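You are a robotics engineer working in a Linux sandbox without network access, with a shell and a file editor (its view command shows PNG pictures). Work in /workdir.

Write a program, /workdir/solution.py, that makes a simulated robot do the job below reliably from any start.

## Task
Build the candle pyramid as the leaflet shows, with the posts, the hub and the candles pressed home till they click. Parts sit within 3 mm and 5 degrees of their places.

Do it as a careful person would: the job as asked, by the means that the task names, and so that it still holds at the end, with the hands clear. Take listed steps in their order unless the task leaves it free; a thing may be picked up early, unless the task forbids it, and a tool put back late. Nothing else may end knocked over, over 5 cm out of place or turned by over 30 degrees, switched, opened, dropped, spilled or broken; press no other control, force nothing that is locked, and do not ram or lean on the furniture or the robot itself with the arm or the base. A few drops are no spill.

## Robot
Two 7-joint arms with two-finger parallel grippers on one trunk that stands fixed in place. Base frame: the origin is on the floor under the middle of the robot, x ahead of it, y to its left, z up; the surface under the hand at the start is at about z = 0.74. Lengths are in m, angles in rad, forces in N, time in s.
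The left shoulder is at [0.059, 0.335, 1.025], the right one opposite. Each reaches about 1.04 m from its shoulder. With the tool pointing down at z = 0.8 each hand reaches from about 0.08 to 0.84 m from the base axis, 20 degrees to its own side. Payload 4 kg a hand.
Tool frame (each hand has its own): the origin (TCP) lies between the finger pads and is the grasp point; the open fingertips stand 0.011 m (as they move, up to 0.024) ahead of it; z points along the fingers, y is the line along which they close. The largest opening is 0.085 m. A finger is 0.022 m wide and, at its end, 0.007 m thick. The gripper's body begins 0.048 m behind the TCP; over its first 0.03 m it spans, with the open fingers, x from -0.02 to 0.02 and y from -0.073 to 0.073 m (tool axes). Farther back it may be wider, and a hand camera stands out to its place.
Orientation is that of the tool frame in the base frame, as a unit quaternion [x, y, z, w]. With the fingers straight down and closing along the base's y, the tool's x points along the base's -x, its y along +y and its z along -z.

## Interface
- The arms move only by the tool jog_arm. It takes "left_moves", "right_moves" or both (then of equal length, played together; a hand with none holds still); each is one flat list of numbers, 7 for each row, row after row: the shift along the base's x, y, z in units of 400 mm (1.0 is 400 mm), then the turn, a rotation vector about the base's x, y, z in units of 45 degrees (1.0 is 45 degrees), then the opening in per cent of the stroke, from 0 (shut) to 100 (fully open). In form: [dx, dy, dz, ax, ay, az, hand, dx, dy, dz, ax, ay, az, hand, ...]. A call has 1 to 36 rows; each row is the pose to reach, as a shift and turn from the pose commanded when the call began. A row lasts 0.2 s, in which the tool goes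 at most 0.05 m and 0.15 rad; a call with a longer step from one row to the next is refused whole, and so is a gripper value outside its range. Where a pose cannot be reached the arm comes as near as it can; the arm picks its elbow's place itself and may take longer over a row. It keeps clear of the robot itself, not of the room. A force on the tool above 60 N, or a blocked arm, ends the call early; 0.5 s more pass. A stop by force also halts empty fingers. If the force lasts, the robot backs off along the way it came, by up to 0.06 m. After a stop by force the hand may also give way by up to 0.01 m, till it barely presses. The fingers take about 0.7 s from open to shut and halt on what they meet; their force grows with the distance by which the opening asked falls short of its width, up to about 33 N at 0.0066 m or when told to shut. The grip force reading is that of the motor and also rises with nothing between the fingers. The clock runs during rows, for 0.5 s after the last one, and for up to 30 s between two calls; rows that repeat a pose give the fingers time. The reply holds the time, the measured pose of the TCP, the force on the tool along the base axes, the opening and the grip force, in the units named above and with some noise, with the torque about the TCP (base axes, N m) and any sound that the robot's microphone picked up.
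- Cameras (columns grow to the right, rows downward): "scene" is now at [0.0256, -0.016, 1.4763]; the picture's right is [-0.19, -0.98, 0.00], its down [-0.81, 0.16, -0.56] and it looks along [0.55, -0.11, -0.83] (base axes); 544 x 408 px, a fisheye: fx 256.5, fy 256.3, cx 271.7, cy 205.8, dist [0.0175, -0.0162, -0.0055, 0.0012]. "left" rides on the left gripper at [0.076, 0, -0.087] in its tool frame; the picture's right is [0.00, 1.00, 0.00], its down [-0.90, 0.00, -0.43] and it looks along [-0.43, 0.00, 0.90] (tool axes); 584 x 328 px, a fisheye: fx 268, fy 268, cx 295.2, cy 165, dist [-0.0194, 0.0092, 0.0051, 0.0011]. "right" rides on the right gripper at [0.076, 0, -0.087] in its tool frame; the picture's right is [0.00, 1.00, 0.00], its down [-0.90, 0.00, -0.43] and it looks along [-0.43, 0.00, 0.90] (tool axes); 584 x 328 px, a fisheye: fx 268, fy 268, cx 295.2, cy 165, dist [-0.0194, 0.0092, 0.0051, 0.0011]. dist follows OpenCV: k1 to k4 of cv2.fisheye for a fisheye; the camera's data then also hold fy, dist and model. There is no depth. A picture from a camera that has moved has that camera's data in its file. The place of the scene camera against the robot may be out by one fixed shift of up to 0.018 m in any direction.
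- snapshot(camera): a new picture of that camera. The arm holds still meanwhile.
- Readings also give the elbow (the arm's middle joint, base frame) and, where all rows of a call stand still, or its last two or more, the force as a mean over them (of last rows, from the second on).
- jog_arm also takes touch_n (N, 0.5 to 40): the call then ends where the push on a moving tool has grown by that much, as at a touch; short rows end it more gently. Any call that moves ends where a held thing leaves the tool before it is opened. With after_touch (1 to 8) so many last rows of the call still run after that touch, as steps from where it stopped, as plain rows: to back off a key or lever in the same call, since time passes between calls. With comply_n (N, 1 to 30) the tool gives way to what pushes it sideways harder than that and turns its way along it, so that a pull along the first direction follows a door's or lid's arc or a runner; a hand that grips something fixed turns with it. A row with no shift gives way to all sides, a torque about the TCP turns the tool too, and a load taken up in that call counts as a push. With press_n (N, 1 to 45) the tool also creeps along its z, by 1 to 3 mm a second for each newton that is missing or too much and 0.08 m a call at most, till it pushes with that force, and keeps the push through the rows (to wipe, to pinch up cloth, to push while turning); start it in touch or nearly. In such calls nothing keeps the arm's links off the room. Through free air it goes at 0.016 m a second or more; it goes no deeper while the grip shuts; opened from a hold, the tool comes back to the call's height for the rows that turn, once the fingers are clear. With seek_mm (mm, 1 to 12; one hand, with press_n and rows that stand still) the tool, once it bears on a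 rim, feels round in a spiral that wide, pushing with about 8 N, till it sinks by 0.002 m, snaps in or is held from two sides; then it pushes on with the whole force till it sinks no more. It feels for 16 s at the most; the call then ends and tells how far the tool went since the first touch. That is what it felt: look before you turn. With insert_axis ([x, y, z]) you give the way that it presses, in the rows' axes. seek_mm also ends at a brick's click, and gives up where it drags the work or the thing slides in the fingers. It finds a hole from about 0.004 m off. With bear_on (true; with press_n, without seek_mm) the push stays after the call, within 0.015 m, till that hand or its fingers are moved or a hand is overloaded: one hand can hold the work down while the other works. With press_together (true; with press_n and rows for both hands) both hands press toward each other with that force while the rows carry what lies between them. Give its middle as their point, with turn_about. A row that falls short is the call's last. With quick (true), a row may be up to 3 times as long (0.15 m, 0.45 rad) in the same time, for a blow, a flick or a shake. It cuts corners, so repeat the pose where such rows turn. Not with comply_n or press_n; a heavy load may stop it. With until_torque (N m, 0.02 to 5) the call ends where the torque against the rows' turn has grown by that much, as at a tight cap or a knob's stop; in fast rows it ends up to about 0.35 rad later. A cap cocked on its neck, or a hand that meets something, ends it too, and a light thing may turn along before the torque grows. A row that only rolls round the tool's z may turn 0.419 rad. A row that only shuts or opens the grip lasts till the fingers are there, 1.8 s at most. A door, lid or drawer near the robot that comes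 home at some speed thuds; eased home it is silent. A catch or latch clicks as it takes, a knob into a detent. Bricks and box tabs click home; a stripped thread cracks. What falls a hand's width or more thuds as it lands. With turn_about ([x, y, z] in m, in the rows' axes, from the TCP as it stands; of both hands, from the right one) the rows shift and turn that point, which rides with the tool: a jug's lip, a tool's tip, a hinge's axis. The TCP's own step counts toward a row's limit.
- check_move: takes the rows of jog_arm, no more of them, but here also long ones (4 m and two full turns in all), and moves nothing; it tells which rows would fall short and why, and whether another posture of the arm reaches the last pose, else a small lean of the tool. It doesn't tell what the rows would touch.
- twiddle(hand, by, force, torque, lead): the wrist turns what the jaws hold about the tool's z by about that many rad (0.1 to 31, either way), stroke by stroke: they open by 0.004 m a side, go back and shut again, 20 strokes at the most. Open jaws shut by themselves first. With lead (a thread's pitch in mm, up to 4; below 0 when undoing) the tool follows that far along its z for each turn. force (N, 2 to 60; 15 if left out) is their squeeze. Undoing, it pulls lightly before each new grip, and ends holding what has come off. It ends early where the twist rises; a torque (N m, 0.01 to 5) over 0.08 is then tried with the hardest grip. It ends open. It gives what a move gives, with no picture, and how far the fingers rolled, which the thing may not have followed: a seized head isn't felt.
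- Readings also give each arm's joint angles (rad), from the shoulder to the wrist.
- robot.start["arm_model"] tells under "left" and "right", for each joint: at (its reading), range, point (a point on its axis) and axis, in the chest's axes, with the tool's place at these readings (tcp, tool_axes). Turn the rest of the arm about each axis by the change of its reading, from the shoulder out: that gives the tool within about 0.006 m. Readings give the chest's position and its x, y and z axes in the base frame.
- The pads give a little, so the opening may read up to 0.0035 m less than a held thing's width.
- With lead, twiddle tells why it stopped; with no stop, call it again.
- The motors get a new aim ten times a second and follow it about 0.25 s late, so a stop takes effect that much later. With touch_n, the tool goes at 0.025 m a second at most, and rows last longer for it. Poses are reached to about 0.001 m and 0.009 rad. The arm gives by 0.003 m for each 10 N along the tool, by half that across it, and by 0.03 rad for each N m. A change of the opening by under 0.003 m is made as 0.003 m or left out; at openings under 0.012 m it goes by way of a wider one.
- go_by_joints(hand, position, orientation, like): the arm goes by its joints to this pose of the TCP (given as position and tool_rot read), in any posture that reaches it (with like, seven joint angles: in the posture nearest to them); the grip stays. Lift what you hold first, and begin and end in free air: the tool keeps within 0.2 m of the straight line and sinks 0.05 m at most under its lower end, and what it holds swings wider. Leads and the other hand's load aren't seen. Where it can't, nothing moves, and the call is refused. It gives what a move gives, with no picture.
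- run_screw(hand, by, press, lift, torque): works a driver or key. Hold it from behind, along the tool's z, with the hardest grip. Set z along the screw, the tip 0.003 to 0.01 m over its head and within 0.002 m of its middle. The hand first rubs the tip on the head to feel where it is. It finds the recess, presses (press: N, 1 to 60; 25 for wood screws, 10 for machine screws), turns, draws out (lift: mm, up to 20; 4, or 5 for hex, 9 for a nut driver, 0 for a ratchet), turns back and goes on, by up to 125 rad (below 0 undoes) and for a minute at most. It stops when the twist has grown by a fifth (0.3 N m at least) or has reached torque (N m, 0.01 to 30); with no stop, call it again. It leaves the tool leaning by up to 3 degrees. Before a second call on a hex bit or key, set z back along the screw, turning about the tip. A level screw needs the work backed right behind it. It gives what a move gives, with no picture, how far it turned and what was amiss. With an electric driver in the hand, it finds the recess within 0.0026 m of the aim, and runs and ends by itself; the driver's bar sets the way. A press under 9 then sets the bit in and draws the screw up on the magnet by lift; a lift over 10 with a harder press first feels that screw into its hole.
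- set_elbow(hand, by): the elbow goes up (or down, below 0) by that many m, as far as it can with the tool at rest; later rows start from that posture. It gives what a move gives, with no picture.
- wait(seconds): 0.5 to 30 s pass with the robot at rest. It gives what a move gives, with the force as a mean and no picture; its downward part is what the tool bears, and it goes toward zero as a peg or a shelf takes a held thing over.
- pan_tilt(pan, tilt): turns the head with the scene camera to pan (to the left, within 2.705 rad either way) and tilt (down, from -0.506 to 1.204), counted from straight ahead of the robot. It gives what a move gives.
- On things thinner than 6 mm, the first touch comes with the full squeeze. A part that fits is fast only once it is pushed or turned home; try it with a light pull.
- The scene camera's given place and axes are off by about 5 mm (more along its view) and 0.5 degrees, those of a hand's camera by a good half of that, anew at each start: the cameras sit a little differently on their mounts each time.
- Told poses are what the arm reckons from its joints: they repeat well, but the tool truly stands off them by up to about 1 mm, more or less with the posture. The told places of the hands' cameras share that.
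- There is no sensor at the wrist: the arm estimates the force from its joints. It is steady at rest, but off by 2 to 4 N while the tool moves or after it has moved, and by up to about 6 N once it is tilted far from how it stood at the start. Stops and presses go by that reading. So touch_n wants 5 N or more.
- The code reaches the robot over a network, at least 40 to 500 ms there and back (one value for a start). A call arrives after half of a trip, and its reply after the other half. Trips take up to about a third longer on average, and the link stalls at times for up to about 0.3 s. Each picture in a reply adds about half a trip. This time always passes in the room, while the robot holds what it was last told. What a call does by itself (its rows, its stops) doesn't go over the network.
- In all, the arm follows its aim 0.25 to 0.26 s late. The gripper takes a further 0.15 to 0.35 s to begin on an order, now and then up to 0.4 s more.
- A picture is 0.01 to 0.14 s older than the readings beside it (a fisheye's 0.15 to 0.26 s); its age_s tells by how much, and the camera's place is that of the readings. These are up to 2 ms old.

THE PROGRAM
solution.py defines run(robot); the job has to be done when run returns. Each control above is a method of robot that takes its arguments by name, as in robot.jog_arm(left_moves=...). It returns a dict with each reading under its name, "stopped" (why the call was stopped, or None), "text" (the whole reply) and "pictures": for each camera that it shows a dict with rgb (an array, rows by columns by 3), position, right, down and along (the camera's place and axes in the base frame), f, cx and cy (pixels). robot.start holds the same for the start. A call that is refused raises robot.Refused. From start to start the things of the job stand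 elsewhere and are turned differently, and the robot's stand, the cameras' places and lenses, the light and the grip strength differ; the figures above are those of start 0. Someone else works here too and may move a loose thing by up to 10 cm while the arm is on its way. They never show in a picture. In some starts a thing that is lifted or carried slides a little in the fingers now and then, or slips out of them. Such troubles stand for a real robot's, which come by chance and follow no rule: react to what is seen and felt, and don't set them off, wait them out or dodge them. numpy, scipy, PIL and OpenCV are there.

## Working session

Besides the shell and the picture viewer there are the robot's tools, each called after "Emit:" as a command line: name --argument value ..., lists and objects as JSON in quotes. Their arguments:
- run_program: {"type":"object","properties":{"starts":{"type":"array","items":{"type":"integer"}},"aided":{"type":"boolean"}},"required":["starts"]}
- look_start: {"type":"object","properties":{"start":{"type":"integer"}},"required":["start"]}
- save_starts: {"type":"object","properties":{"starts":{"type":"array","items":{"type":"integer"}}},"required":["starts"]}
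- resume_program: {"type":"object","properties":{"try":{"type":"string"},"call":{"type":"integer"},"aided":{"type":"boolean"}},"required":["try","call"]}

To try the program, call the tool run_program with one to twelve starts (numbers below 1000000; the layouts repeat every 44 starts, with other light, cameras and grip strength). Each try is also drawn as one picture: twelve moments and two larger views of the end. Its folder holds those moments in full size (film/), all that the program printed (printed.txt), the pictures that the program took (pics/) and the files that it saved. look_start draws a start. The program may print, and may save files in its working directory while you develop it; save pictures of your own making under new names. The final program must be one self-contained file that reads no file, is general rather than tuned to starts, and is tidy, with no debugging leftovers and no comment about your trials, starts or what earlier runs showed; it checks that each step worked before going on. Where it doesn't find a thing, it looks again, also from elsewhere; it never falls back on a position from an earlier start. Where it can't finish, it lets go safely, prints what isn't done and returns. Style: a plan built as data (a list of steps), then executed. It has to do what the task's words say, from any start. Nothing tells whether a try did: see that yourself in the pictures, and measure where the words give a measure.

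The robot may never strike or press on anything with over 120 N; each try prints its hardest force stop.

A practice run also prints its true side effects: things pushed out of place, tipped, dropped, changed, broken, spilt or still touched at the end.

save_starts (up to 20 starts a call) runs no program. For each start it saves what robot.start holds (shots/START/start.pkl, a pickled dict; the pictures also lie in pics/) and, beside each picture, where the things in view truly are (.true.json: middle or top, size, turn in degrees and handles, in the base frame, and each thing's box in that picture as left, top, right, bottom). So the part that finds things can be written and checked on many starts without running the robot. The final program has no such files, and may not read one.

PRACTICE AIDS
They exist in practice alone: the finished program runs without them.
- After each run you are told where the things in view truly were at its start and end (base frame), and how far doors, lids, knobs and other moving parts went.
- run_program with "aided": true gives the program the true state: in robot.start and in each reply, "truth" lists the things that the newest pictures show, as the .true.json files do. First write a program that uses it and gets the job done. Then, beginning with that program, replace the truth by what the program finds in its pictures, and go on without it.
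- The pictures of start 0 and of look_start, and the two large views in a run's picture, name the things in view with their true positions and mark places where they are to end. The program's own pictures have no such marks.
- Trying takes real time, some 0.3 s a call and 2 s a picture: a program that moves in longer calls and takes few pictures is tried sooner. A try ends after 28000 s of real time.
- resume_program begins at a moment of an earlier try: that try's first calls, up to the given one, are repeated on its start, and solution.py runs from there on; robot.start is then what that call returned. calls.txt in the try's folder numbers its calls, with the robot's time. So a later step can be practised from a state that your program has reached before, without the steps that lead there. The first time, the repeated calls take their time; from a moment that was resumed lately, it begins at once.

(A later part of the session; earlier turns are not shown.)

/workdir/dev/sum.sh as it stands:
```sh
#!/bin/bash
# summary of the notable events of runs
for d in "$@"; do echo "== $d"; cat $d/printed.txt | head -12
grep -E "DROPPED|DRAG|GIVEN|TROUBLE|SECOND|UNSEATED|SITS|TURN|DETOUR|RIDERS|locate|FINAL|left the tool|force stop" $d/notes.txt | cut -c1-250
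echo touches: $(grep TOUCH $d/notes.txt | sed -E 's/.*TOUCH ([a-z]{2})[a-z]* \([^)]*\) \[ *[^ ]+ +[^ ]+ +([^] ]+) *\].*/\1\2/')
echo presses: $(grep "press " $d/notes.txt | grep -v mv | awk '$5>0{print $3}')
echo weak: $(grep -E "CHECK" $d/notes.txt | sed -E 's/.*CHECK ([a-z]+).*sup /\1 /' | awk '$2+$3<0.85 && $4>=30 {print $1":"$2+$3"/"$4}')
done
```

```bash
cd /workdir; dev/sum.sh runs/026_start27 | cut -c1-220 | head -60; ls -la runs/026_start27 runs/026_start32 runs/026_start26 | grep log
```

```text
== runs/026_start27
Stopped: it does not get on
Not in place: vane
[495|507|68] SECOND tree [ 0.2  0.3 -0.5][-0.9  0.6 -0.1] sup 0.78 0.30 108
[570|582|74] TURN 8.48 spindle right -90.00 of -90.00
[1130|1029|132] TURN 3.70 beam right -80.00 of -120.00
[1410|1282|173] SECOND candle [ 0.1  0.  -0. ][ 0.5 -0.1  0. ] sup 0.70 0.41 66
[1457|1326|174] TURN 3.82 beam right 79.57 of 79.57
[1595|1470|183] TURN 4.12 hub left -30.00 of -30.00
[1720|1580|200] TURN 1.97 vane right -30.00 of -30.00
[1801|1653|217] TURN 3.80 vane left -60.00 of -60.00
[1909|1740|224] DETOUR 6.31 right 16.70 [ 620.2 -382.5  752.6][-76.9  10.8 -29.9] [594.9 161.2 753. ][-150.    11.   -29.5]
[1926|1760|233] DETOUR 6.31 right 16.70 [ 619.9 -382.8  753.6][-77.   10.7 -30.5] [594.9 161.2 753. ][-150.    11.   -29.5]
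[2087|1901|250] DETOUR 7.46 right 16.70 [ 616.2 -224.5  752.9][-105.4   10.8  -29.1] [519.2 139.1 753. ][  0.   11.  -29.5]
[2102|1923|258] DETOUR 7.36 right 16.70 [ 616.  -224.9  753.6][-105.6   10.9  -29.8] [519.2 139.1 753. ][  0.   11.  -29.5]
[2160|1979|267] TURN 2.14 vane left 30.00 of 30.00
[2290|2110|284] DRAG vane right [ 501.6 -197.9  789.3][   0.    0. -176.] [-35.   0.   0.]
[2437|2239|307] locate leaflet 1 [(1.49, 1)]
[2437|2240|308] locate long rack 1 [(1.58, 0)]
[2437|2241|310] locate rack 3 [(1.15, 1), (1.06, 1), (1.1, 0)]
[2437|2265|333] locate vane 1 [(0.86, 128)]
[2607|2393|354] locate leaflet 1 [(1.31, 1)]
[2607|2394|355] locate long rack 1 [(1.47, 1)]
[2607|2396|357] locate rack 3 [(1.19, 1), (1.05, 1), (1.02, 1)]
[2607|2421|382] locate vane 1 [(0.8, 81)]
[2780|2548|400] locate leaflet 1 [(1.1, 0)]
[2780|2550|402] locate long rack 1 [(1.56, 1)]
[2780|2551|403] locate rack 3 [(1.24, 1), (1.17, 2), (1.09, 1)]
[2780|2568|418] locate vane 1 [(0.91, 107)]
[2943|2686|442] locate leaflet 1 [(1.54, 1)]
[2943|2688|443] locate long rack 1 [(1.6, 1)]
[2943|2690|445] locate rack 3 [(1.2, 1), (1.18, 1), (1.05, 2)]
[2943|2718|472] locate vane 1 [(0.84, 98)]
[3117|2840|495] locate leaflet 1 [(1.49, 1)]
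[3117|2842|496] locate long rack 1 [(1.58, 1)]
[3117|2843|498] locate rack 3 [(1.25, 1), (1.12, 3), (1.15, 1)]
[3117|2872|526] locate vane 1 [(0.72, 100)]
[3286|3007|559] locate leaflet 1 [(0.71, 2)]
[3286|3008|560] locate long rack 1 [(1.65, 1)]
[3286|3010|562] locate rack 3 [(1.14, 3), (1.09, 1), (1.05, 1)]
[3286|3025|575] locate vane 1 [(1.01, 42)]
[3286|3027|577] DETOUR 5.10 right 11.80 [ 807.9 -609.7  757. ][-23.4  15.  -39.4] [525.1 118.8 753. ][ 30.   11.  -29.5]
[3468|3156|602] locate leaflet 1 [(1.3, 0)]
[3468|3157|604] locate long rack 1 [(1.59, 1)]
[3468|3159|605] locate rack 3 [(1.15, 1), (1.1, 1), (1.06, 3)]
[3468|3174|620] locate vane 1 [(0.87, 95)]
[3639|3307|656] locate leaflet 1 [(1.35, 1)]
[3639|3308|657] locate long rack 1 [(1.61, 1)]
[3639|3310|659] locate rack 3 [(1.28, 1), (1.07, 4), (1.06, 2)]
[3639|3339|688] locate vane 1 [(0.84, 105)]
[3639|3341|690] DETOUR 9.63 right 11.80 [ 465.6 -625.4  747. ][  -3.    -7.7 -105.2] [519. 139. 755.][  0.    9.5 -34. ]
[3807|3461|719] locate leaflet 1 [(1.13, 1)]
[3807|3462|720] locate long rack 1 [(1.61, 1)]
[3807|3464|722] locate rack 3 [(1.34, 2), (1.18, 4), (1.11, 2)]
[3807|3491|749] locate vane 1 [(0.79, 43)]
[3976|3627|788] locate leaflet 1 [(1.23, 1)]
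[3976|3630|790] locate long rack 1 [(1.48, 1)]
[3976|3632|793] locate rack 3 [(1.21, 2), (1.13, 2), (1.06, 4)]
[3976|3673|834] locate vane 1 [(0.67, 159)]
[4146|3817|882] locate leaflet 1 [(1.22, 1)]
-rw-r--r--  1 agent agent 85534836 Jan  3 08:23 log.pkl
-rw-r--r--  1 agent agent 280963086 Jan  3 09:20 log.pkl
-rw-r--r--  1 agent agent 117840490 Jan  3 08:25 log.pkl
```

```bash
cd /workdir; dev/sum.sh runs/026_start32 | cut -c1-220 | grep -v "locate \(leaf\|long\|rack\|hub\|vane\)" | tail -n +14 | head -60
```

```text
[778|724|94] TROUBLE the beam is not where it was
[921|830|103] SECOND beam [-0.2 -1.3  0.2][-0.6  0.1  0. ] sup 0.55 0.34 125
[1152|1038|113] TROUBLE the beam does not go into its seat
[1183|1061|116] RIDERS spindle 3 [(2, 49), (3, 51)]
[1522|1402|163] TURN 2.61 beam right -60.00 of -60.00
[1770|1631|193] SECOND candle [-0.3 -0.8  0.7][-2.2  0.6 -0. ] sup 0.69 0.50 66
[1820|1672|194] TURN 2.34 beam right 58.90 of 58.90
[1870|1717|199] RIDERS spindle 3 [(1, -9), (1, -12), (1, -14), (1, 106), (1, 108), (1, 110)]
[1923|1748|200] UNSEATED post
[1973|1778|201] UNSEATED post
[2019|1807|202] UNSEATED beam
[2061|1832|202] UNSEATED candle
[2106|1861|203] UNSEATED candle
[2167|1902|204] UNSEATED candle
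[2222|1938|205] UNSEATED candle
[2371|2079|240] locate beam 1 []
[2371|2092|253] locate post 2 [(1.45, 0), (1.32, 0)]
[2371|2096|257] locate candle 4 [(1.47, 0), (1.44, 0), (0.98, 1)]
[2371|2133|290] locate beam 1 []
[2371|2136|294] locate candle 1 []
[2432|2174|297] TROUBLE the post is not where it was
[2512|2235|304] TROUBLE the fingers missed the post
[2535|2255|309] RIDERS spindle 3 [(2, -2), (2, -4), (2, 1), (1, -6), (1, 116), (1, -119), (1, 118), (1, -121), (1, 120), (1, -124), (1, -126)]
[2583|2295|312] SITS post [-0.2  0.4  0. ][ -0.2   0.3 110.4]
[2600|2314|313] SITS post [0.4 0.6 0.2][  0.5  -0.2 -69.8]
[2683|2396|335] locate beam 1 []
[2683|2403|342] locate candle 4 [(1.38, 1), (1.39, 1), (0.63, 1)]
[2683|2435|373] locate beam 1 []
[2683|2438|376] locate candle 1 []
[2683|2438|376] TROUBLE no beam is to be seen
[2836|2558|401] locate beam 1 []
[2836|2566|408] locate candle 4 [(1.44, 1), (1.37, 1), (1.07, 1)]
[2836|2601|441] locate beam 1 []
[2836|2605|445] locate candle 1 []
[2836|2605|445] TROUBLE no beam is to be seen
[2988|2716|471] locate beam 1 []
[2988|2724|478] locate candle 4 [(1.45, 1), (1.42, 1), (1.19, 1), (0.8, 1)]
[2988|2762|516] locate beam 1 []
[2988|2762|516] TROUBLE no beam is to be seen
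[3145|2876|542] locate beam 1 []
[3145|2882|548] locate candle 4 [(1.47, 0), (1.25, 0), (1.26, 1), (0.98, 0)]
[3145|2919|584] locate beam 1 []
[3145|2919|584] TROUBLE no beam is to be seen
[3205|2957|589] RIDERS spindle 3 [(2, -2), (2, -4), (2, 0), (1, -7), (1, 116), (1, -120), (1, 119), (1, -122), (1, 121), (1, -124), (1, -127)]
[3293|3036|613] locate beam 1 []
[3293|3044|621] locate candle 4 [(1.54, 1), (1.46, 1), (0.9, 0), (0.85, 0)]
[3293|3077|654] locate beam 1 []
[3293|3077|654] TROUBLE no beam is to be seen
[3465|3200|681] locate beam 1 []
[3465|3205|686] locate candle 4 [(1.48, 1), (1.46, 1), (0.9, 0), (0.88, 1)]
[3465|3242|723] locate beam 1 []
[3465|3242|723] TROUBLE no beam is to be seen
touches: sp0.8 tr-0.5 tr-1.1 sn-3. po2.2 po1.3 be51.9 be52. be51.7 be51.9 be51.7 be51.4 be50.9 be51.7 be51.5 be51.9 be51. be51.2 be50.9 be51.1 be39. be39.2 be0.1 ca10.4 ca2.1 ca2.3 ca1. ca8.8 ca-0.6
presses: 22 22 22 17 17 17
weak: post:0.73/477 tree:0.84/210 post:0.71/328 post:0.68/327 post:0.66/314 post:0.47/382 post:0.61/325 beam:0.5/495 beam:0.4/287 beam:0.4/274 candle:0.62/268 candle:0.48/86 candle:0.53/142 candle:0.75/175 candle:0.46/11
```

```bash
cd /workdir; awk -F'[][|]' '$2>=2225 && $2<2370' runs/026_start27/notes.txt | cut -c1-330 | grep -v "mv . \(2[0-4]\|1[0-9]\) .*\]  $"
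```

```text
[2228|2038|271]    mv l 4 [ 733.4   46.8 1019.7] err [ 0.  -0.  -0.4][ 0.  -0.1  0.1] w 12.00 F [-0.2  1.7 -0.5] q [ 0.4  0.9  0.3  0.7 -0.6  1.4 -2.2]  
[2228|2039|271] held vane [ 0.2  0.1 -0.6][ 0.9  0.5 -0.2] sup 0.84 0.58 156
[2228|2039|271] TRUTH vane [-0.4 -0.5 -1.5] yaw 117.00 117 tilt 1 1.76
[2230|2041|271]    mv l 5 [ 688.4   24.6 1019.2] err [-0.3  0.2 -0.1][0.1 0.2 0.1] w 12.00 F [0.8 1.  0.1] q [ 0.5  0.8  0.3  0.9 -0.6  1.2 -2.2]  
[2230|2042|271] held vane [ 0.  -0.2 -0.3][-0.1 -0.1 -0.1] sup 0.75 0.53 156
[2230|2042|271] TRUTH vane [-0.3 -0.2 -0.7] yaw 117.00 116 tilt 1 1.77
[2230|2042|271] host hub [ 1.8 -1.6 -0.9][-0.1  0.1  0.8] sup 0.71 0.51 124
[2232|2043|271]    mv l 4 [ 712.    33.9 1020.3] err [-0.  -0.3  0.9][-0.1 -0.1 -0.1] w 12.00 F [-1.1  1.7 -1.2] q [ 0.4  0.8  0.3  0.8 -0.6  1.3 -2.2]  
[2233|2044|271]    mv l 3 [ 712.5   34.4 1006. ] err [ 0.4 -0.  -0.4][-0.1 -0.1 -0.1] w 12.00 F [-1.7  0.7 -0.5] q [ 0.4  0.8  0.3  0.9 -0.6  1.2 -2.1]  
[2233|2046|271] held vane [-0.3  0.1  0.1][0.  0.3 0.2] sup 0.87 0.66 138
[2233|2046|271] TRUTH vane [ 0.  -0.4 -1.2] yaw 118.00 118 tilt 1 0.77
[2233|2046|271] host hub [ 0.3 -0.2 -0.3][ 0.1 -0.2  0.1] sup 0.71 0.46 164
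[2235|2047|271]    mv l 3 [ 712.3   33.9 1003.8] err [-0.  -0.1  0.8][0.2 0.3 0.4] w 12.00 F [-1.   1.3 -1.1] q [ 0.4  0.8  0.3  0.9 -0.6  1.2 -2.2]  
[2236|2048|271]    mv l 3 [ 712.2   34.  1002.9] err [-0.1 -0.  -0.1][ 0.  -0.2 -0.1] w 12.00 F [-0.6  2.  -1.8] q [ 0.4  0.8  0.3  0.9 -0.6  1.2 -2.1]  
[2238|2051|271]    mv l 13 [712.2  33.9 998.6] err [-0.4 -0.5 20.6][-0.3 -0.3 -0.2] w 12.00 F [ 0.1  1.3 -0.1] q [ 0.4  0.8  0.3  0.9 -0.6  1.2 -2.1] {'touch_n': 6} stopped in row 7 (left hand): the force on the tool changed by as much as w
[2238|2051|271] TOUCH vane (0.0, 0.0) [-0.2 -0.6 13.7][-0.3 -0.3 -0.2]
[2240|2053|271]    mv l 7 [ 712.1   34.5 1018.6] err [-0.   0.7 -0.4][-0.1  0.5  0.4] w 12.00 F [-0.5  1.6 -0.9] q [ 0.4  0.8  0.3  0.8 -0.6  1.3 -2.2]  
[2242|2054|271]    mv l 4 [ 733.5   44.8 1019.6] err [-0.7 -0.6  0. ][ 0.2 -0.1 -0. ] w 12.00 F [-0.1  1.3 -1.6] q [ 0.4  0.9  0.3  0.7 -0.6  1.3 -2.2]  
[2242|2055|271] held vane [0.2 0.4 0. ][ 0.2  0.  -0.3] sup 0.81 0.53 156
[2242|2055|272] TRUTH vane [ 0.5 -0.5 -1. ] yaw 118.00 117 tilt 1 1.53
[2243|2057|272]    mv l 5 [ 690.6   22.  1018.2] err [ 0.6 -0.1 -0.3][ 0.3 -0.1 -0. ] w 12.00 F [0.2 1.4 0.4] q [ 0.5  0.8  0.3  0.9 -0.6  1.2 -2.2]  
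[2243|2058|272] held vane [ 0.4 -0.9 -0.2][-0.9 -0.8 -0. ] sup 0.77 0.50 156
[2243|2058|272] TRUTH vane [0.  0.1 0.4] yaw 118.00 117 tilt 1 1.67
[2243|2058|272] host hub [-0.3 -0.4 -0.4][-0.1 -0.2 -0.4] sup 0.82 0.56 128
[2245|2060|272]    mv l 4 [ 711.4   34.6 1019.2] err [-0.1  0.8  0.2][-0.3  0.1 -0.2] w 12.00 F [0.1 1.6 0.5] q [ 0.4  0.8  0.3  0.8 -0.6  1.3 -2.2]  
[2246|2061|272]    mv l 3 [ 711.5   33.3 1006.4] err [-0.2 -0.6  0.4][ 0.1 -0.2  0.3] w 12.00 F [-0.2  2.5 -0.5] q [ 0.4  0.8  0.3  0.9 -0.6  1.2 -2.2]  
[2246|2062|272] held vane [-0.2  0.4  0.1][0.8 0.5 0.1] sup 0.85 0.63 156
[2246|2062|272] TRUTH vane [-0.4 -0.7 -0.8] yaw 118.00 118 tilt 1 1.78
[2246|2062|272] host hub [ 0.1 -0.2 -0.1][-0.1 -0.1 -0.1] sup 0.75 0.47 166
[2248|2063|272]    mv l 3 [ 711.7   33.9 1002.1] err [-0.  -0.1 -0.3][ 0.1  0.2 -0.4] w 12.00 F [0.5 1.5 0.4] q [ 0.4  0.8  0.3  0.9 -0.6  1.2 -2.1]  
[2249|2065|272]    mv l 3 [ 711.9   34.4 1002.6] err [0.2 0.4 0.2][-0.1 -0.2  0.1] w 12.00 F [0.6 0.6 0.1] q [ 0.4  0.8  0.3  0.9 -0.6  1.2 -2.1]  
[2252|2070|272]    mv l 13 [712.8  34.6 986.2] err [0.6 0.3 8.8][-0.1  0.1  0.1] w 12.00 F [ 0.3  0.2 -0.3] q [ 0.4  0.8  0.3  0.9 -0.6  1.2 -2.1] {'touch_n': 6} stopped in row 13 (left hand): the force on the tool changed by as much as 
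[2252|2070|272] TOUCH vane (0.0, 0.0) [0.7 0.4 1.9][-0.1  0.1  0.1]
[2254|2071|272]    mv l 2 [712.5  33.6 985.9] err [-0.3 -1.  -0.3][0. 0. 0.] w 20.00 F [ 0.3 -0.2 -1.3] q [ 0.4  0.8  0.3  0.9 -0.6  1.2 -2.1]  
[2255|2072|272]    mv l 5 [ 704.1   48.6 1021.3] err [ 0.   0.3 -0.8][0. 0. 0.] w 20.00 F [1.4 0.9 1. ] q [ 0.4  0.8  0.3  0.9 -0.6  1.2 -2.1]  
[2258|2074|272]    mv l 8 [ 676.8   98.2 1038.9] err [-0.5 -0.3  0.6][-0.1  0.1 -0. ] w 20.00 F [-0.1  0.9 -0.1] q [ 0.4  0.7  0.3  1.1 -0.6  1.2 -2.1]  
[2264|2079|272]    mv l 3 [ 660.    40.1 1041.1] err [0.1 0.3 0. ][ 0.2 -0.2 -0. ] w 20.00 F [-0.4  1.  -0.2] q [ 0.9  0.6  0.4  1.2  0.3  1.  -1.1]  
[2264|2080|273] track hub [-2.3  2.4  0.1][-0.2  0.2 -0.3] sup 0.69 0.47 214
[2264|2080|273] CHECK vane [0.4 0.3 0.8][-2.7 -2.   0.1] sup 0.62 0.51 324
[2264|2080|273] TRUTH vane [ 0.6  0.1 -1.3] yaw 117.00 117 tilt 4 0.99
[2264|2080|273] PLAN vane
[2290|2107|281] examine vane ('[-0.2 -0.3 -0.4][-1.  -0.1 -0.2]', 31, 0.79, 0.51)
[2290|2107|281] TRUTH vane [-0.3  0.2 -0. ] yaw -100.00 -100 tilt 32 31.35
[2290|2107|281] PLAN vane
[2290|2110|284] DRAG vane right [ 501.6 -197.9  789.3][   0.    0. -176.] [-35.   0.   0.]
[2300|2115|284]    mv r 2 [ 498.6 -262.6  838.1] err [0. 0. 0.][0. 0. 0.] w 0.00 F [-0.4  0.2  0.5] q [ 0.1  0.6  0.1  1.7 -0.2  0.9 -0.9]  
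[2308|2119|284]    mv r 15 [ 502.8 -197.9  789.9] err [1.2 0.  5.6][ 0.  -0.1 -0.1] w 0.00 F [0.1 1.  0.9] q [ 0.1  0.7 -0.2  1.8  0.1  0.6 -0.3] {'touch_n': 6} stopped in row 13 (right hand): the force on the tool changed by as much as
[2313|2124|284]    mv r 23 [ 466.6 -198.4  784.4] err [-1.2 -0.5 -5.5][-0.1  0.1  0. ] w 0.00 F [-0.4  0.8 -0.4] q [ 0.1  0.7 -0.2  1.9  0.1  0.5 -0.3] {'press_n': 4, 'insert_axis': [0, 0, -1]} 
[2315|2125|284]    mv r 7 [ 466.9 -198.3  816.8] err [0.3 0.1 0.4][ 0.1 -0.1 -0. ] w 0.00 F [0.3 1.7 0.6] q [ 0.1  0.6 -0.2  1.9  0.1  0.6 -0.3]   heard: thud
[2332|2148|293] examine vane ('[75.9  5.5  8.7][-9.7 57.4  5.6]', 85, 0.4, 0.26)
[2354|2171|301] examine vane ('[-141.4   85.1   -0.1][ -8.3 -11.2  -2.2]', 18, 0.56, 0.18)
```

```bash
cd /workdir; grep mount runs/026_start32/notes.txt; awk -F'[][|]' '($2>=735 && $2<900) || ($2>=1810 && $2<1930)' runs/026_start32/notes.txt | cut -c1-200 | grep -v "   mv " | grep -v "host post"
```

```text
[88|70|4] mount left [ 0.1 -0.4  1.5][-0.3  0.3  0. ] [ 679.5 -160.2  739.1][80.   0.3  0.2] 0.74
[88|70|4] mount right [ 3.9 -0.5  1.4][-0.   0.3  0.1] [ 677.8 -159.5  739.1][80.2  0.3  0.2] 0.75
[178|210|30] mount left [-1.1 -0.8  2. ][-0.3  0.3  0.2] [ 678.4 -160.   739. ][80.1  0.1  0.1] 0.70
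[178|210|30] mount right [ 2.5 -1.4  1.4][-0.1  0.5  0.1] [ 677.6 -159.7  739. ][80.2  0.1  0.1] 0.75
[748|700|89] CHECK post [ 0.6 -1.2  0.1][-0.2 -0.1  0. ] sup 0.84 0.55 354
[748|700|89] TRUTH post [-0.6 -0.6  1.4] yaw -30.00 65 tilt 0 0.08
[748|701|90] PLAN beam 2.88 right [ 500.2 -162.2  767.3][ 105.1   24.  -179.9] [ 676.6 -169.   926.2][-100.    23.9 -180. ] 48.00
[748|702|90] elbow 0.03 0.00
[765|716|93] examine beam ('[-0.1 -0.4 -0.3][ 0.  -0.  -0.1]', 0, 0.88, 0.75)
[765|716|93] TRUTH beam [-0.6  0.1  1.1] yaw -75.00 105 tilt 0 0.05
[765|717|93] PLAN beam 2.88 right [ 500.1 -162.6  767. ][ 105.   24. -180.] [ 676.6 -169.   926.2][-100.    23.9 -180. ] 48.00
[778|724|94] pre beam [0.1 0.  0. ][-0.   0.  -0.1] sup 0.03 0.00 188
[778|724|94] TROUBLE the beam is not where it was
[812|742|94] host base [ 0.6 -0.8 -0. ][ 0.  -0.   0.2] sup 0.70 0.54 1590
[812|745|96] track spindle [ 0.1 -0.2 -0. ][0.  0.4 1.5] sup 0.75 0.48 1371
[812|745|96] CHECK spindle [ 0. -0. -0.][-0.  -0.   0.1] sup 0.75 0.48 1369
[812|745|96] TRUTH spindle [-1.   0.6  0.7] yaw -67.00 53 tilt 0 0.15
[812|745|96] CHECK snowman [-0.1 -0.5  0.1][-0.3 -0.1 -0. ] sup 0.71 0.43 398
[812|745|96] TRUTH snowman [-0.9  0.1  0.8] yaw -12.00 173 tilt 0 0.15
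[812|745|96] CHECK tree [0.7 0.5 0.3][ 0.1 -0.1 -0. ] sup 0.67 0.48 343
[812|745|96] TRUTH tree [-0.6  0.6  1.1] yaw 69.00 -52 tilt 0 0.15
[812|745|96] CHECK tree [ 0.5  0.2 -0.3][ 1.1 -0.4 -0. ] sup 0.60 0.43 306
[812|745|96] TRUTH tree [-0.8 -0.3  1. ] yaw -12.00 -7 tilt 0 0.15
[812|745|96] CHECK post [-0.4 -0.2 -0.1][-0.1  0.1 -0. ] sup 0.74 0.47 540
[812|745|96] TRUTH post [-0.5  0.3  1.5] yaw -104.00 -10 tilt 0 0.08
[812|745|96] CHECK post [-0.2 -0.4  0.6][-0.  -0.1  0. ] sup 0.80 0.61 584
[812|745|96] TRUTH post [-1.4  0.3  1.4] yaw -30.00 65 tilt 0 0.08
[833|761|100] examine beam ('[39.4 61.3 -0.1][ 0.  -0.1  1.5]', 0, 0.59, 0.39)
[833|761|100] TRUTH beam [-6.1 20.8  1.1] yaw -74.00 106 tilt 0 0.03
[833|762|100] PLAN beam 2.95 right [ 539.3 -101.3  767. ][ -73.6  -24.  -180. ] [ 677.2 -169.8  926.1][ 80.2 -23.9 180. ] 48.00
[847|768|100] pre beam [ 0.1 -0.3  0.1][-0. -0.  0.] sup 0.60 0.37 180
[847|768|100] TRUTH beam [-6.2 21.1  1. ] yaw -74.00 106 tilt 0 0.04
[854|772|100] closed beam 26.00 of 26.00
[867|783|101] held beam [0.2 0.1 0.1][ 0.8 -0.2  0.2] sup 0.55 0.38 114
[867|783|101] TRUTH beam [ -3.9 -20.3   0.7] yaw 80.00 -100 tilt 0 0.66
[869|785|101] held beam [ 0.3 -0.1 -0.2][-0.   0.  -0.1] sup 0.55 0.37 124
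[869|785|101] TRUTH beam [ -4.5 -20.    1. ] yaw 80.00 -100 tilt 0 0.61
[869|785|101] host base [-0.   0.4  0.1][-0. -0. -0.] sup 0.70 0.52 472
[869|785|101] host spindle [-0.   0.5 -0.1][-0.1  0.   1.6] sup 0.80 0.52 173
[873|788|101] held beam [ 0.3  0.3 -0. ][-0.  -0.   0.1] sup 0.53 0.33 123
[873|789|101] TRUTH beam [ -3.7 -20.5   1. ] yaw 81.00 -99 tilt 1 0.27
[873|789|101] host base [0.  0.1 0.1][-0.  -0.   0.1] sup 0.69 0.53 698
[873|789|101] host spindle [0.1 0.2 0.1][-0.  0.  0.] sup 0.79 0.54 236
[879|793|101] TOUCH beam (0.0, 0.0) [ 0.2  1.5 51.9][ 0.1 -0.4 -0. ]
[882|796|101] held beam [-0.3 -0.3  0.1][ 0.3 -0.  -0. ] sup 0.58 0.36 123
[882|797|102] TRUTH beam [ -3.9 -20.3   1.4] yaw 81.00 -99 tilt 1 0.18
[885|799|102] held beam [-0.   0.6  0.1][ 1.3 -0.2 -0.1] sup 0.53 0.35 117
[885|799|102] TRUTH beam [ -4.3 -20.9  -0.4] yaw 81.00 -99 tilt 1 1.48
[885|799|102] host base [0.2 0.1 0.1][-0.  -0.  -0.2] sup 0.78 0.62 475
[885|799|102] host spindle [0.1 0.1 0. ][ 0.   0.  -0.9] sup 0.81 0.50 174
[889|803|102] held beam [ 0.4  0.2 -0.4][ 0.5 -0.1  0. ] sup 0.56 0.32 124
[889|803|102] TRUTH beam [ -4.1 -21.5   1.3] yaw 80.00 -100 tilt 1 0.18
[889|803|102] host base [-0.   0.   0.1][-0.  -0.   0.1] sup 0.76 0.60 712
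[889|803|102] host spindle [-0.   0.  -0.1][ 0.   0.1 -0.1] sup 0.83 0.56 248
[894|807|102] TOUCH beam (0.0, 0.0) [ 0.4  0.1 52. ][ 0.4 -0.3  0.5]
[898|811|102] held beam [-0.   1.7 -0.1][0. 0. 0.] sup 0.56 0.35 127
[898|811|102] DOUBT beam [ 0.   0.2 -0.1][-0.2  0.  -0. ] sup 0.56 0.36 127
[1820|1672|194] CHECK candle [-0.3  0.1  0.5][ 0.8  0.8 -0. ] sup 0.76 0.65 85
[1820|1672|194] TURN 2.34 beam right 58.90 of 58.90
[1824|1675|194] host base [ 1.2 -0.3  0. ][ 0.   0.  -0.3] sup 0.76 0.41 232
[1831|1679|194] closed beam 26.00 of 26.00
[1870|1712|195] host base [-11.4   0.2  -0.1][-0.  -0.  -0.2] sup 0.50 0.27 1181
[1870|1717|199] RIDERS spindle 3 [(1, -9), (1, -12), (1, -14), (1, 106), (1, 108), (1, 110)]
[1870|1717|199] track spindle [-0.2 -0.8  1.3][  0.1   1.9 -11.6] sup 0.56 0.33 1021
[1870|1717|199] CHECK spindle [-1.6  0.3  1.2][-0.   0.8 -3.2] sup 0.64 0.40 1036
[1870|1717|199] TRUTH spindle [-1.1  0.7  1.5] yaw -83.00 38 tilt 5 3.64
[1870|1717|199] CHECK snowman [-0.7 -0.5 -0.3][-0.7  0.6  0.1] sup 0.61 0.26 275
[1870|1717|199] TRUTH snowman [-1.2  0.8  0.9] yaw -25.00 158 tilt 5 3.64
[1870|1717|199] CHECK tree [0.1 1.3 1.5][ 0.9 -0.7 -0.1] sup 0.58 0.34 322
[1870|1717|199] TRUTH tree [-1.6  1.4  1.8] yaw 54.00 -67 tilt 5 3.64
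[1870|1717|199] CHECK tree [ 0.5  1.2 -0.1][ 1.   0.6 -0.1] sup 0.50 0.34 210
[1870|1717|199] TRUTH tree [-1.   0.6  1.2] yaw -27.00 -22 tilt 5 3.64
[1870|1717|199] CHECK post [ 0.8 -2.3 -0.8][ 0.4 -0.5 -0.1] sup 0.47 0.24 328
[1870|1717|199] TRUTH post [13.5 -2.6  1.1] yaw -115.00 -7 tilt 0 0.18
[1902|1734|200] CHECK post [ 1.3 -3.6  3.6][-0.2 -0.3 -0. ] sup 0.50 0.18 327
[1902|1734|200] TRUTH post [13.5 -2.6  1.1] yaw -115.00 -7 tilt 0 0.18
[1923|1748|200] CHECK post [1.2 1.7 2. ][0.2 1.2 0. ] sup 0.44 0.22 314
[1923|1748|200] TRUTH post [13.5 -2.6  1.1] yaw -115.00 -7 tilt 0 0.18
[1923|1748|200] UNSEATED post
[1923|1748|200] CHECK post [ 2.6 -1.  -0.2][-1.5 -1.7  0.1] sup 0.46 0.01 382
[1923|1748|200] TRUTH post [-27.8   4.5   2.4] yaw -41.00 68 tilt 0 6.49
```

```bash
cd /workdir; awk -F'[][|]' '($2>=1515 && $2<1580) || ($2>=1820 && $2<1850)' runs/026_start32/notes.txt | cut -c1-230 | grep -v "host post\|CHECK" ; for s in 025_start27 026_start27 025_start17 026_start28; do echo $s;  grep -A14 "TURN.*beam" runs/$s/notes.txt | grep -A4 "closed beam" | cut -c1-200; done
```

```text
[1520|1358|141]    mv r 24 [ 610.6 -193.7  898.5] err [-0.1  0.3  0.1][ 0.  -0.1 -0.3] w 21.50 F [-0.2 -0.6 -0.9] q [ 0.3  0.7  0.1  1.4 -0.   1.  -0.1]  
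[1522|1359|141]    mv r 5 [ 612.2 -195.2  896.7] err [ 0.4 -0.4 -0.1][-0.2 -0.2 -0. ] w 21.50 F [ 0.  -1.2  0.1] q [ 0.3  0.7  0.1  1.4 -0.   1.  -0.2]  
[1522|1363|143] PLAN candle 10.81 right [586.4 180.9 819.7][ 45.1  -8.  178.9] [ 745.7 -125.4  843.9][ -3.6  -8.2 180. ] 35.80
[1522|1402|163] TURN 2.61 beam right -60.00 of -60.00
[1551|1419|164]    mv r 24 [ 688.  -194.2  976.2] err [ 0.3  0.1 -0.6][-0.4  0.2  0.4] w 48.80 F [ 1.  -1.2  0.1] q [-0.1  0.9 -0.4  0.9 -0.1  1.4  1.4]  
[1552|1421|164]    mv r 2 [ 687.5 -194.5  977.5] err [-0.2 -0.2  0.7][ 0.1 -0.2 -0.3] w 48.80 F [ 0.5 -1.8 -0.4] q [-0.2  0.9 -0.4  0.9 -0.1  1.4  1.4]  
[1552|1422|164] host base [0.2 0.3 0. ][-0.   0.  -0.1] sup 0.72 0.51 293
[1554|1423|164]    mv r 3 [ 687.6 -188.2  962.5] err [-0.4 -0.2 -0.6][ 0.1  0.  -0.1] w 48.80 F [-0.3 -1.   0.3] q [-0.1  0.9 -0.4  0.9 -0.1  1.3  1.4]  
[1556|1425|164]    mv r 10 [ 688.5 -171.5  927.3] err [-0.1  0.2  0.8][ 0.1  0.  -0.1] w 48.80 F [ 0.2 -1.9 -0.1] q [-0.1  0.9 -0.4  1.  -0.1  1.2  1.4] {'touch_n': 9} 
[1558|1427|164]    mv r 2 [ 688.4 -171.5  927.5] err [-0.1  0.   0.2][0. 0. 0.] w 26.00 F [ 0.8 -1.6 -0.3] q [-0.1  0.9 -0.4  1.  -0.1  1.2  1.4]  
[1558|1427|164] closed beam 26.00 of 26.00
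[1563|1443|164]    mv r 21 [ 673.5 -174.   926.5] err [0.2 0.4 0. ][ 0.1 -0.1  1.1] w 26.70 F [-0.1 -0.2  0.6] q [ 0.1  0.6 -0.1  1.5 -0.2  0.6  0.4]  
[1565|1445|164]    mv r 2 [ 673.8 -174.   926.3] err [ 0.3  0.  -0.2][ 0.1  0.1 -0.9] w 48.80 F [ 2.5 -1.4 -0.2] q [ 0.1  0.6 -0.1  1.5 -0.2  0.6  0.4]  
[1567|1446|164]    mv r 5 [ 659.2 -182.   962.6] err [-0.1 -0.1 -0.2][0. 0. 0.] w 48.80 F [ 1.2 -0.2  0. ] q [ 0.1  0.5 -0.1  1.5 -0.2  0.7  0.4]  
[1572|1450|164]    mv r 24 [ 622.7 -112.7  994.3] err [ 0.  -0.1 -0.2][-0.1 -0.2 -0. ] w 48.80 F [ 0.4  0.4 -0.9] q [ 0.3  0.7 -0.3  1.   0.4  1.4  1.8]  
[1574|1451|164]    mv r 3 [ 622.8 -112.8  994.5] err [ 0.1 -0.2  0. ][ 0.2  0.3 -0. ] w 48.80 F [-0.6  0.3 -0.4] q [ 0.3  0.7 -0.3  1.   0.4  1.4  1.8]  
[1820|1671|194]    mv r 2 [ 734.5 -198.2  994.4] err [-0.3  0.4  0.3][-0.2 -0.   0.2] w 21.50 F [ 1.3 -0.6 -1.7] q [ 0.3  0.7  0.2  1.1 -0.1  1.  -0.2]  
[1820|1672|194] TURN 2.34 beam right 58.90 of 58.90
[1824|1674|194]    mv r 14 [ 655.1 -188.5  976.1] err [-0.2 -0.9 -0.2][ 0.1 -0.  -0.1] w 48.80 F [ 1.  -0.5 -0.5] q [ 0.1  0.5 -0.1  1.5 -0.2  0.8  0.5]  
[1824|1675|194] host base [ 1.2 -0.3  0. ][ 0.   0.  -0.3] sup 0.76 0.41 232
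[1826|1675|194]    mv r 3 [ 661.8 -184.3  963.2] err [0.1 0.2 0.5][ 0.1 -0.   0.2] w 48.80 F [ 1.1 -0.5 -1.2] q [ 0.1  0.5 -0.1  1.5 -0.2  0.7  0.5]  
[1829|1677|194]    mv r 11 [ 676.  -175.4  925.6] err [ 0.5  0.3 -0.6][ 0.  -0.  -0.3] w 48.80 F [ 0.5 -0.2 -1.3] q [ 0.1  0.6 -0.1  1.5 -0.2  0.7  0.5] {'touch_n': 9} 
[1831|1679|194]    mv r 2 [ 676.  -175.3  925.9] err [0.  0.1 0.3][ 0.  -0.1 -0. ] w 26.00 F [ 0.6 -0.4 -1.5] q [ 0.1  0.6 -0.1  1.5 -0.2  0.7  0.5]  
[1831|1679|194] closed beam 26.00 of 26.00
[1836|1689|194]    mv r 21 [ 690.3 -173.6  927.5] err [-0.  -1.6  1.3][-0.3 -0.1 -0.5] w 26.50 F [ 1.4 -1.2  1.9] q [-0.1  0.9 -0.4  0.9 -0.1  1.3  1.5]  
[1838|1691|194]    mv r 2 [ 689.6 -172.6  926. ] err [-0.7  1.  -1.5][-0.1  0.1  0.6] w 48.50 F [-0.1 -0.9  0.9] q [-0.1  0.9 -0.4  0.9 -0.1  1.3  1.5]  
[1839|1693|194]    mv r 5 [ 690.1 -188.2  962.7] err [0.1 0.3 0. ][0. 0. 0.] w 48.50 F [ 0.3 -1.2 -1.9] q [-0.1  0.9 -0.4  0.8 -0.1  1.4  1.5]  
[1845|1696|195]    mv r 22 [ 611.4 -135.6  994.3] err [0.4 0.3 0.1][ 0.4  0.  -0.1] w 48.50 F [ 1.  -0.1 -1.3] q [ 0.1  0.7 -0.5  1.2  0.4  1.3  2.1]  
025_start27
[1440|1145|212] closed beam 26.00 of 26.00
[1445|1156|212]    mv r 24 [718.7  -6.2 927.5] err [-0.2 -0.   0.6][0.1 0.2 0.8] w 27.20 F [ 1.5 -2.7  2. ] q [ 1.1  1.1  1.2  1.3 -1.   0.8  0.1]  
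[1446|1158|212]    mv r 3 [718.7  -5.4 926.4] err [-0.3 -0.2 -0.5][ 0.1  0.  -0. ] w 27.20 F [ 0.4 -1.1  3.4] q [ 1.1  1.1  1.3  1.3 -1.   0.8 -0.1]  
[1448|1159|212]    mv r 2 [718.8  -5.9 926. ] err [ 0.1 -0.5 -0.4][-0.1  0.  -0.5] w 47.50 F [ 2.  -1.6  0.9] q [ 1.1  1.1  1.3  1.3 -1.   0.8 -0.1]  
[1449|1160|212]    mv r 5 [695.4  -4.5 958. ] err [-0.  -0.2 -0.4][0. 0. 0.] w 47.50 F [ 2.5 -0.1 -1.2] q [ 1.2  1.   1.3  1.3 -0.9  0.9 -0.1]  
--
[1840|1488|259] closed beam 26.00 of 26.00
[1845|1501|259]    mv r 24 [729.3 -21.2 926.8] err [-0.   0.3  0.1][ 0.1  0.1 -0.8] w 26.70 F [-2.3  1.6  2.6] q [-0.1  1.1 -0.9  0.9  0.3  1.   0.9]  
[1846|1502|259]    mv r 3 [730.3 -22.  926.4] err [ 0.  -0.3 -0.3][ 0.   0.2 -0. ] w 27.20 F [-1.2  1.1  3.9] q [-0.1  1.1 -1.   0.8  0.3  1.1  1. ]  
[1848|1504|259]    mv r 2 [729.7 -21.8 925.9] err [-0.6  0.2 -0.5][-0.2 -0.4  1.1] w 48.80 F [-0.5  1.1  2.1] q [-0.1  1.1 -1.   0.8  0.3  1.1  1. ]  
[1850|1504|259]    mv r 5 [726.  -45.  958.9] err [ 0.2 -0.   0.6][0. 0. 0.] w 48.80 F [-0.2  2.3  0.9] q [-0.1  1.1 -1.   0.8  0.3  1.1  1. ]  
026_start27
[1165|1048|132] closed beam 26.00 of 26.00
[1170|1060|132]    mv r 24 [719.   -5.8 927.7] err [-0.4  0.3  0.3][-0.3  0.   1.1] w 27.20 F [ 1.3 -0.1  1.2] q [ 1.1  1.1  1.3  1.3 -1.   0.8  0.1]  
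[1172|1062|132]    mv r 3 [719.7  -5.7 927.1] err [ 0.2 -0.5 -0.3][ 0.2  0.2 -0.1] w 27.20 F [1.9 0.6 1.4] q [ 1.1  1.1  1.3  1.3 -1.   0.9 -0.1]  
[1173|1063|132]    mv r 2 [719.7  -5.7 927. ] err [ 0.   0.  -0.1][ 0.1 -0.  -0.6] w 48.80 F [ 1.3  0.  -0.9] q [ 1.1  1.1  1.3  1.3 -1.   0.9 -0.1]  
[1175|1064|132]    mv r 5 [696.4  -4.1 959.2] err [-0.   0.1 -0.3][0. 0. 0.] w 48.80 F [ 2.6 -0.6 -0.3] q [ 1.2  1.   1.4  1.3 -1.   0.9 -0.1]  
--
[1468|1334|174] closed beam 26.00 of 26.00
[1474|1346|174]    mv r 24 [730.2 -20.4 927.1] err [0.2 0.4 0.1][-0.2  0.2 -0.7] w 27.20 F [-0.5  0.3  1.6] q [-0.1  1.1 -0.9  0.9  0.3  1.   0.9]  
[1475|1348|174]    mv r 3 [730.4 -20.7 927.3] err [-0.5  0.4  0.3][ 0.1 -0.2  0. ] w 27.20 F [-1.1  0.4  2.3] q [-0.1  1.1 -1.   0.8  0.3  1.1  1. ]  
[1476|1349|174]    mv r 2 [730.3 -20.9 926.6] err [-0.1 -0.2 -0.7][0.1 0.1 0.6] w 48.80 F [-0.4  0.4  0.9] q [-0.1  1.1 -1.   0.8  0.3  1.1  1. ]  
[1478|1350|174]    mv r 5 [726.9 -43.7 959. ] err [0.5 0.5 0.1][ 0.   0.  -0.1] w 48.80 F [-1.4  1.5  1.2] q [-0.1  1.1 -1.   0.8  0.3  1.1  1. ]  
025_start17
[1368|1201|281] closed beam 26.00 of 26.00
[1374|1212|281]    mv r 24 [646.5  19.2 929.9] err [0.4 0.2 0.5][0.  0.  0.7] w 26.90 F [ 0.8 -2.1  1.1] q [ 0.8  0.7  0.4  1.3 -0.1  0.8 -0.3]  
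[1377|1218|281]    mv r 14 [646.5  26.8 928.9] err [-0.4  0.7 -0.5][0.1 0.3 0.1] w 26.90 F [-0.3 -1.2  0.2] q [ 1.   1.   0.6  0.9 -0.2  1.2 -1.1]  
[1378|1220|282]    mv r 2 [646.6  26.9 928.9] err [0.1 0.1 0. ][ 0.1 -0.1 -0.9] w 48.40 F [-0.1 -0.6  0. ] q [ 1.   1.   0.7  0.9 -0.2  1.2 -1.1]  
[1380|1220|282]    mv r 5 [633.   34.7 965.1] err [ 0.1 -0.6 -0.4][0. 0. 0.] w 48.40 F [ 1.  -0.4 -1.3] q [ 1.   0.9  0.7  0.9 -0.2  1.3 -1.1]  
--
[1517|1308|288] closed beam 26.00 of 26.00
[1522|1320|288]    mv r 24 [650.2  13.8 929.6] err [ 0.3 -0.2  0.5][ 0.3 -0.2 -0.8] w 26.90 F [-0.3  0.  -0.5] q [ 0.2  0.8 -0.5  1.3  0.3  0.8  0.2]  
[1526|1327|288]    mv r 14 [656.8  11.9 929.6] err [ 0.  -0.3  0.5][-0.2  0.1 -0. ] w 26.90 F [-1.9 -0.2 -0.8] q [ 0.1  1.  -0.8  0.9  0.3  1.2  1. ]  
[1527|1329|288]    mv r 2 [656.4  12.5 928.6] err [-0.4  0.6 -1. ][-0.1 -0.1  1. ] w 48.40 F [-1.9 -0.2 -1.1] q [ 0.1  1.  -0.8  0.8  0.3  1.2  1.1]  
[1529|1330|288]    mv r 5 [657.5  -3.3 965.3] err [0.1 0.3 0.1][0. 0. 0.] w 48.40 F [-0.6  0.  -1.6] q [ 0.1  1.  -0.8  0.8  0.3  1.3  1.1]  
026_start28
```

```bash
cd /workdir; dev/sum.sh runs/026_start26 | cut -c1-220 | grep -v "locate \(leaf\|long\|rack\|hub\|vane\)" | tail -n +12 | head -40; grep -n "post" runs/026_start26/notes.txt | grep -v "CHECK\|TRUTH" | cut -c1-200 | head -40
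```

```text
[79|113|15] locate post 2 [(1.1, 0), (0.84, 1)]
[192|785|498] DETOUR 2.77 right 11.80 [ 496.7 -267.5  761.9][ 8.6  1.2 -1.8] [454.9 101.2 753. ][-150.    11.   -29.5]
[282|858|515] DETOUR 2.73 left 11.80 [455.4 101.1 753.7][-149.8   11.   -29.8] [454.9 101.2 753. ][-150.    11.   -29.5]
[344|910|532] DETOUR 2.82 left 11.80 [454.4 102.2 753.3][-149.5   11.   -30.8] [454.9 101.2 753. ][-150.    11.   -29.5]
[403|959|548] DETOUR 2.70 left 11.80 [455.7 101.8 753.5][-149.8   11.   -29.6] [454.9 101.2 753. ][-150.    11.   -29.5]
[464|1022|566] DETOUR 2.68 left 11.80 [455.8 100.9 753.5][-150.5   10.9  -29.4] [454.9 101.2 753. ][-150.    11.   -29.5]
[527|1081|584] DETOUR 2.70 left 11.80 [455.4 101.3 753.3][-150.2   11.1  -29.6] [454.9 101.2 753. ][-150.    11.   -29.5]
[589|1140|602] DETOUR 2.65 left 11.80 [454.9 101.8 753.3][-150.1   11.   -29.3] [454.9 101.2 753. ][-150.    11.   -29.5]
[651|1197|620] DETOUR 2.67 left 11.80 [455.5 101.5 753.3][-150.5   10.8  -29.5] [454.9 101.2 753. ][-150.    11.   -29.5]
[713|1257|639] DETOUR 2.73 left 11.80 [455.2 100.9 753.4][-149.9   10.9  -29.7] [454.9 101.2 753. ][-150.    11.   -29.5]
[775|1313|656] DETOUR 2.84 left 11.80 [454.8 101.4 753.1][-149.2   10.7  -30.4] [454.9 101.2 753. ][-150.    11.   -29.5]
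[835|1388|676] DETOUR 2.69 left 11.80 [454.8 101.8 753.3][-150.2   11.   -29.8] [454.9 101.2 753. ][-150.    11.   -29.5]
[899|1460|693] DETOUR 2.64 left 11.80 [454.7 100.7 753.6][-150.2   11.2  -29.1] [454.9 101.2 753. ][-150.    11.   -29.5]
[960|1518|710] DETOUR 2.66 left 11.80 [455.5 101.2 753.6][-150.6   11.2  -29.5] [454.9 101.2 753. ][-150.    11.   -29.5]
[1022|1579|729] DETOUR 2.74 left 11.80 [454.  101.4 753.3][-149.7   11.   -30.1] [454.9 101.2 753. ][-150.    11.   -29.5]
[1084|1635|748] DETOUR 2.71 left 11.80 [455.8 101.8 753.6][-150.2   11.2  -29.8] [454.9 101.2 753. ][-150.    11.   -29.5]
[1148|1690|767] DETOUR 2.68 left 11.80 [456.2 100.8 753.7][-150.6   11.2  -29.3] [454.9 101.2 753. ][-150.    11.   -29.5]
[1211|1749|785] DETOUR 2.70 left 11.80 [455.6 102.3 753.3][-149.6   10.8  -29.7] [454.9 101.2 753. ][-150.    11.   -29.5]
[1273|1808|802] DETOUR 2.63 left 11.80 [455.5 101.6 753.6][-149.9   11.2  -29. ] [454.9 101.2 753. ][-150.    11.   -29.5]
[1333|1866|819] DETOUR 2.90 left 11.80 [455.2 101.  752.9][-149.4   10.7  -30.6] [454.9 101.2 753. ][-150.    11.   -29.5]
[1392|1927|835] DETOUR 2.74 left 11.80 [455.4 101.1 753.9][-150.1   11.2  -30.1] [454.9 101.2 753. ][-150.    11.   -29.5]
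[1453|1986|852] DETOUR 2.58 left 11.80 [455.4 101.1 753.9][-150.3   11.2  -29.2] [454.9 101.2 753. ][-150.    11.   -29.5]
[1513|2043|868] DETOUR 2.68 left 11.80 [455.1 100.5 753.4][-150.6   11.   -29.5] [454.9 101.2 753. ][-150.    11.   -29.5]
[1574|2104|886] DETOUR 2.63 left 11.80 [454.8 100.8 754. ][-149.9   11.5  -29.5] [454.9 101.2 753. ][-150.    11.   -29.5]
[1636|2161|903] DETOUR 2.77 left 11.80 [454.  100.7 753.2][-149.6   10.8  -30.2] [454.9 101.2 753. ][-150.    11.   -29.5]
[1695|2215|920] DETOUR 2.64 left 11.80 [455.7 101.8 753.7][-149.6   11.2  -29.1] [454.9 101.2 753. ][-150.    11.   -29.5]
[1757|2272|937] DETOUR 2.69 left 11.80 [454.6 101.1 753.5][-149.9   11.1  -29.6] [454.9 101.2 753. ][-150.    11.   -29.5]
[1818|2326|954] DETOUR 2.67 left 11.80 [454.7 102.2 753.5][-149.9   10.9  -29.5] [454.9 101.2 753. ][-150.    11.   -29.5]
[1879|2381|971] DETOUR 2.70 left 11.80 [455.5 101.6 753.5][-149.6   11.1  -29.5] [454.9 101.2 753. ][-150.    11.   -29.5]
[1941|2436|987] DETOUR 2.69 left 11.80 [455.2 100.4 753.6][-150.6   11.1  -29.5] [454.9 101.2 753. ][-150.    11.   -29.5]
[2537|2898|1066] locate beam 1 [(1.47, 0)]
[2537|2923|1091] locate post 1 [(0.59, 1)]
[2537|2926|1094] locate candle 4 [(1.66, 0), (1.49, 1), (1.49, 2), (1.46, 0)]
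[2537|2951|1116] TROUBLE the right hand cannot get a view of the post
[2587|2980|1120] TROUBLE no hand gets at the post
[2616|2998|1122] TROUBLE the right hand cannot get a view of the post
[2638|3015|1124] TROUBLE the right hand cannot get a view of the post
[2662|3030|1126] TROUBLE the right hand cannot get a view of the post
[2689|3048|1129] TROUBLE the right hand cannot get a view of the post
[2712|3063|1131] TROUBLE the right hand cannot get a view of the post
24:[79|113|15] locate post 2 [(1.1, 0), (0.84, 1)]
908:[2323|2723|1025] PLAN post 1.08 left [537.4 279.6 895. ][  0.    0.3 179.9] [452.3 -77.5 900. ][ -52.7   -0.2 -179.7] 42.00
912:[2339|2737|1030] examine post ('[-1.6  0.9 -0.5][ 0.4 -0.5 -0.1]', 0, 0.74, 0.4)
914:[2339|2738|1031] PLAN post 1.08 left [534.5 279.5 894.6][  -0.1   -0.2 -179.7] [452.3 -77.5 900. ][ -52.7   -0.2 -179.7] 42.00
916:[2349|2743|1031] pre post [-0.1  0.2  0. ][-0.2 -0.  -0. ] sup 0.81 0.24 128
921:[2355|2746|1031] closed post 19.50 of 20.00
925:[2362|2752|1031] held post [0.1 0.7 0.7][-0.1  0.3 -0. ] sup 0.84 0.67 175
930:[2364|2755|1031] held post [ 0.  -0.6  0.4][-0.1 -0.   0. ] sup 0.82 0.67 176
936:[2370|2760|1031] TOUCH post (0.0, 0.0) [ 1.2 -0.3  3.2][ 0.3 -0.3 -0. ]
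951:[2394|2778|1032] PLAN post 9.82 right [ 884.1 -695.2  898.7][ -30.   -45.7 -180. ] [ 589.5 -109.8  904.8][ 97.8 -45.  179.5] 42.00
959:[2424|2802|1039] examine post
965:[2449|2827|1050] examine post ('[121.6 -67.1  -3.8][0.7 1.  0.3]', 1, 0.58, 0.27)
990:[2537|2923|1091] locate post 1 [(0.59, 1)]
994:[2537|2951|1116] PLAN post
995:[2537|2951|1116] TROUBLE the right hand cannot get a view of the post
1014:[2587|2978|1119] PLAN post
1015:[2587|2980|1120] TROUBLE no hand gets at the post
1034:[2616|2998|1122] TROUBLE the right hand cannot get a view of the post
1053:[2638|3015|1124] TROUBLE the right hand cannot get a view of the post
1072:[2662|3030|1126] TROUBLE the right hand cannot get a view of the post
1091:[2689|3048|1129] TROUBLE the right hand cannot get a view of the post
1110:[2712|3063|1131] TROUBLE the right hand cannot get a view of the post
1129:[2735|3079|1133] TROUBLE the right hand cannot get a view of the post
```

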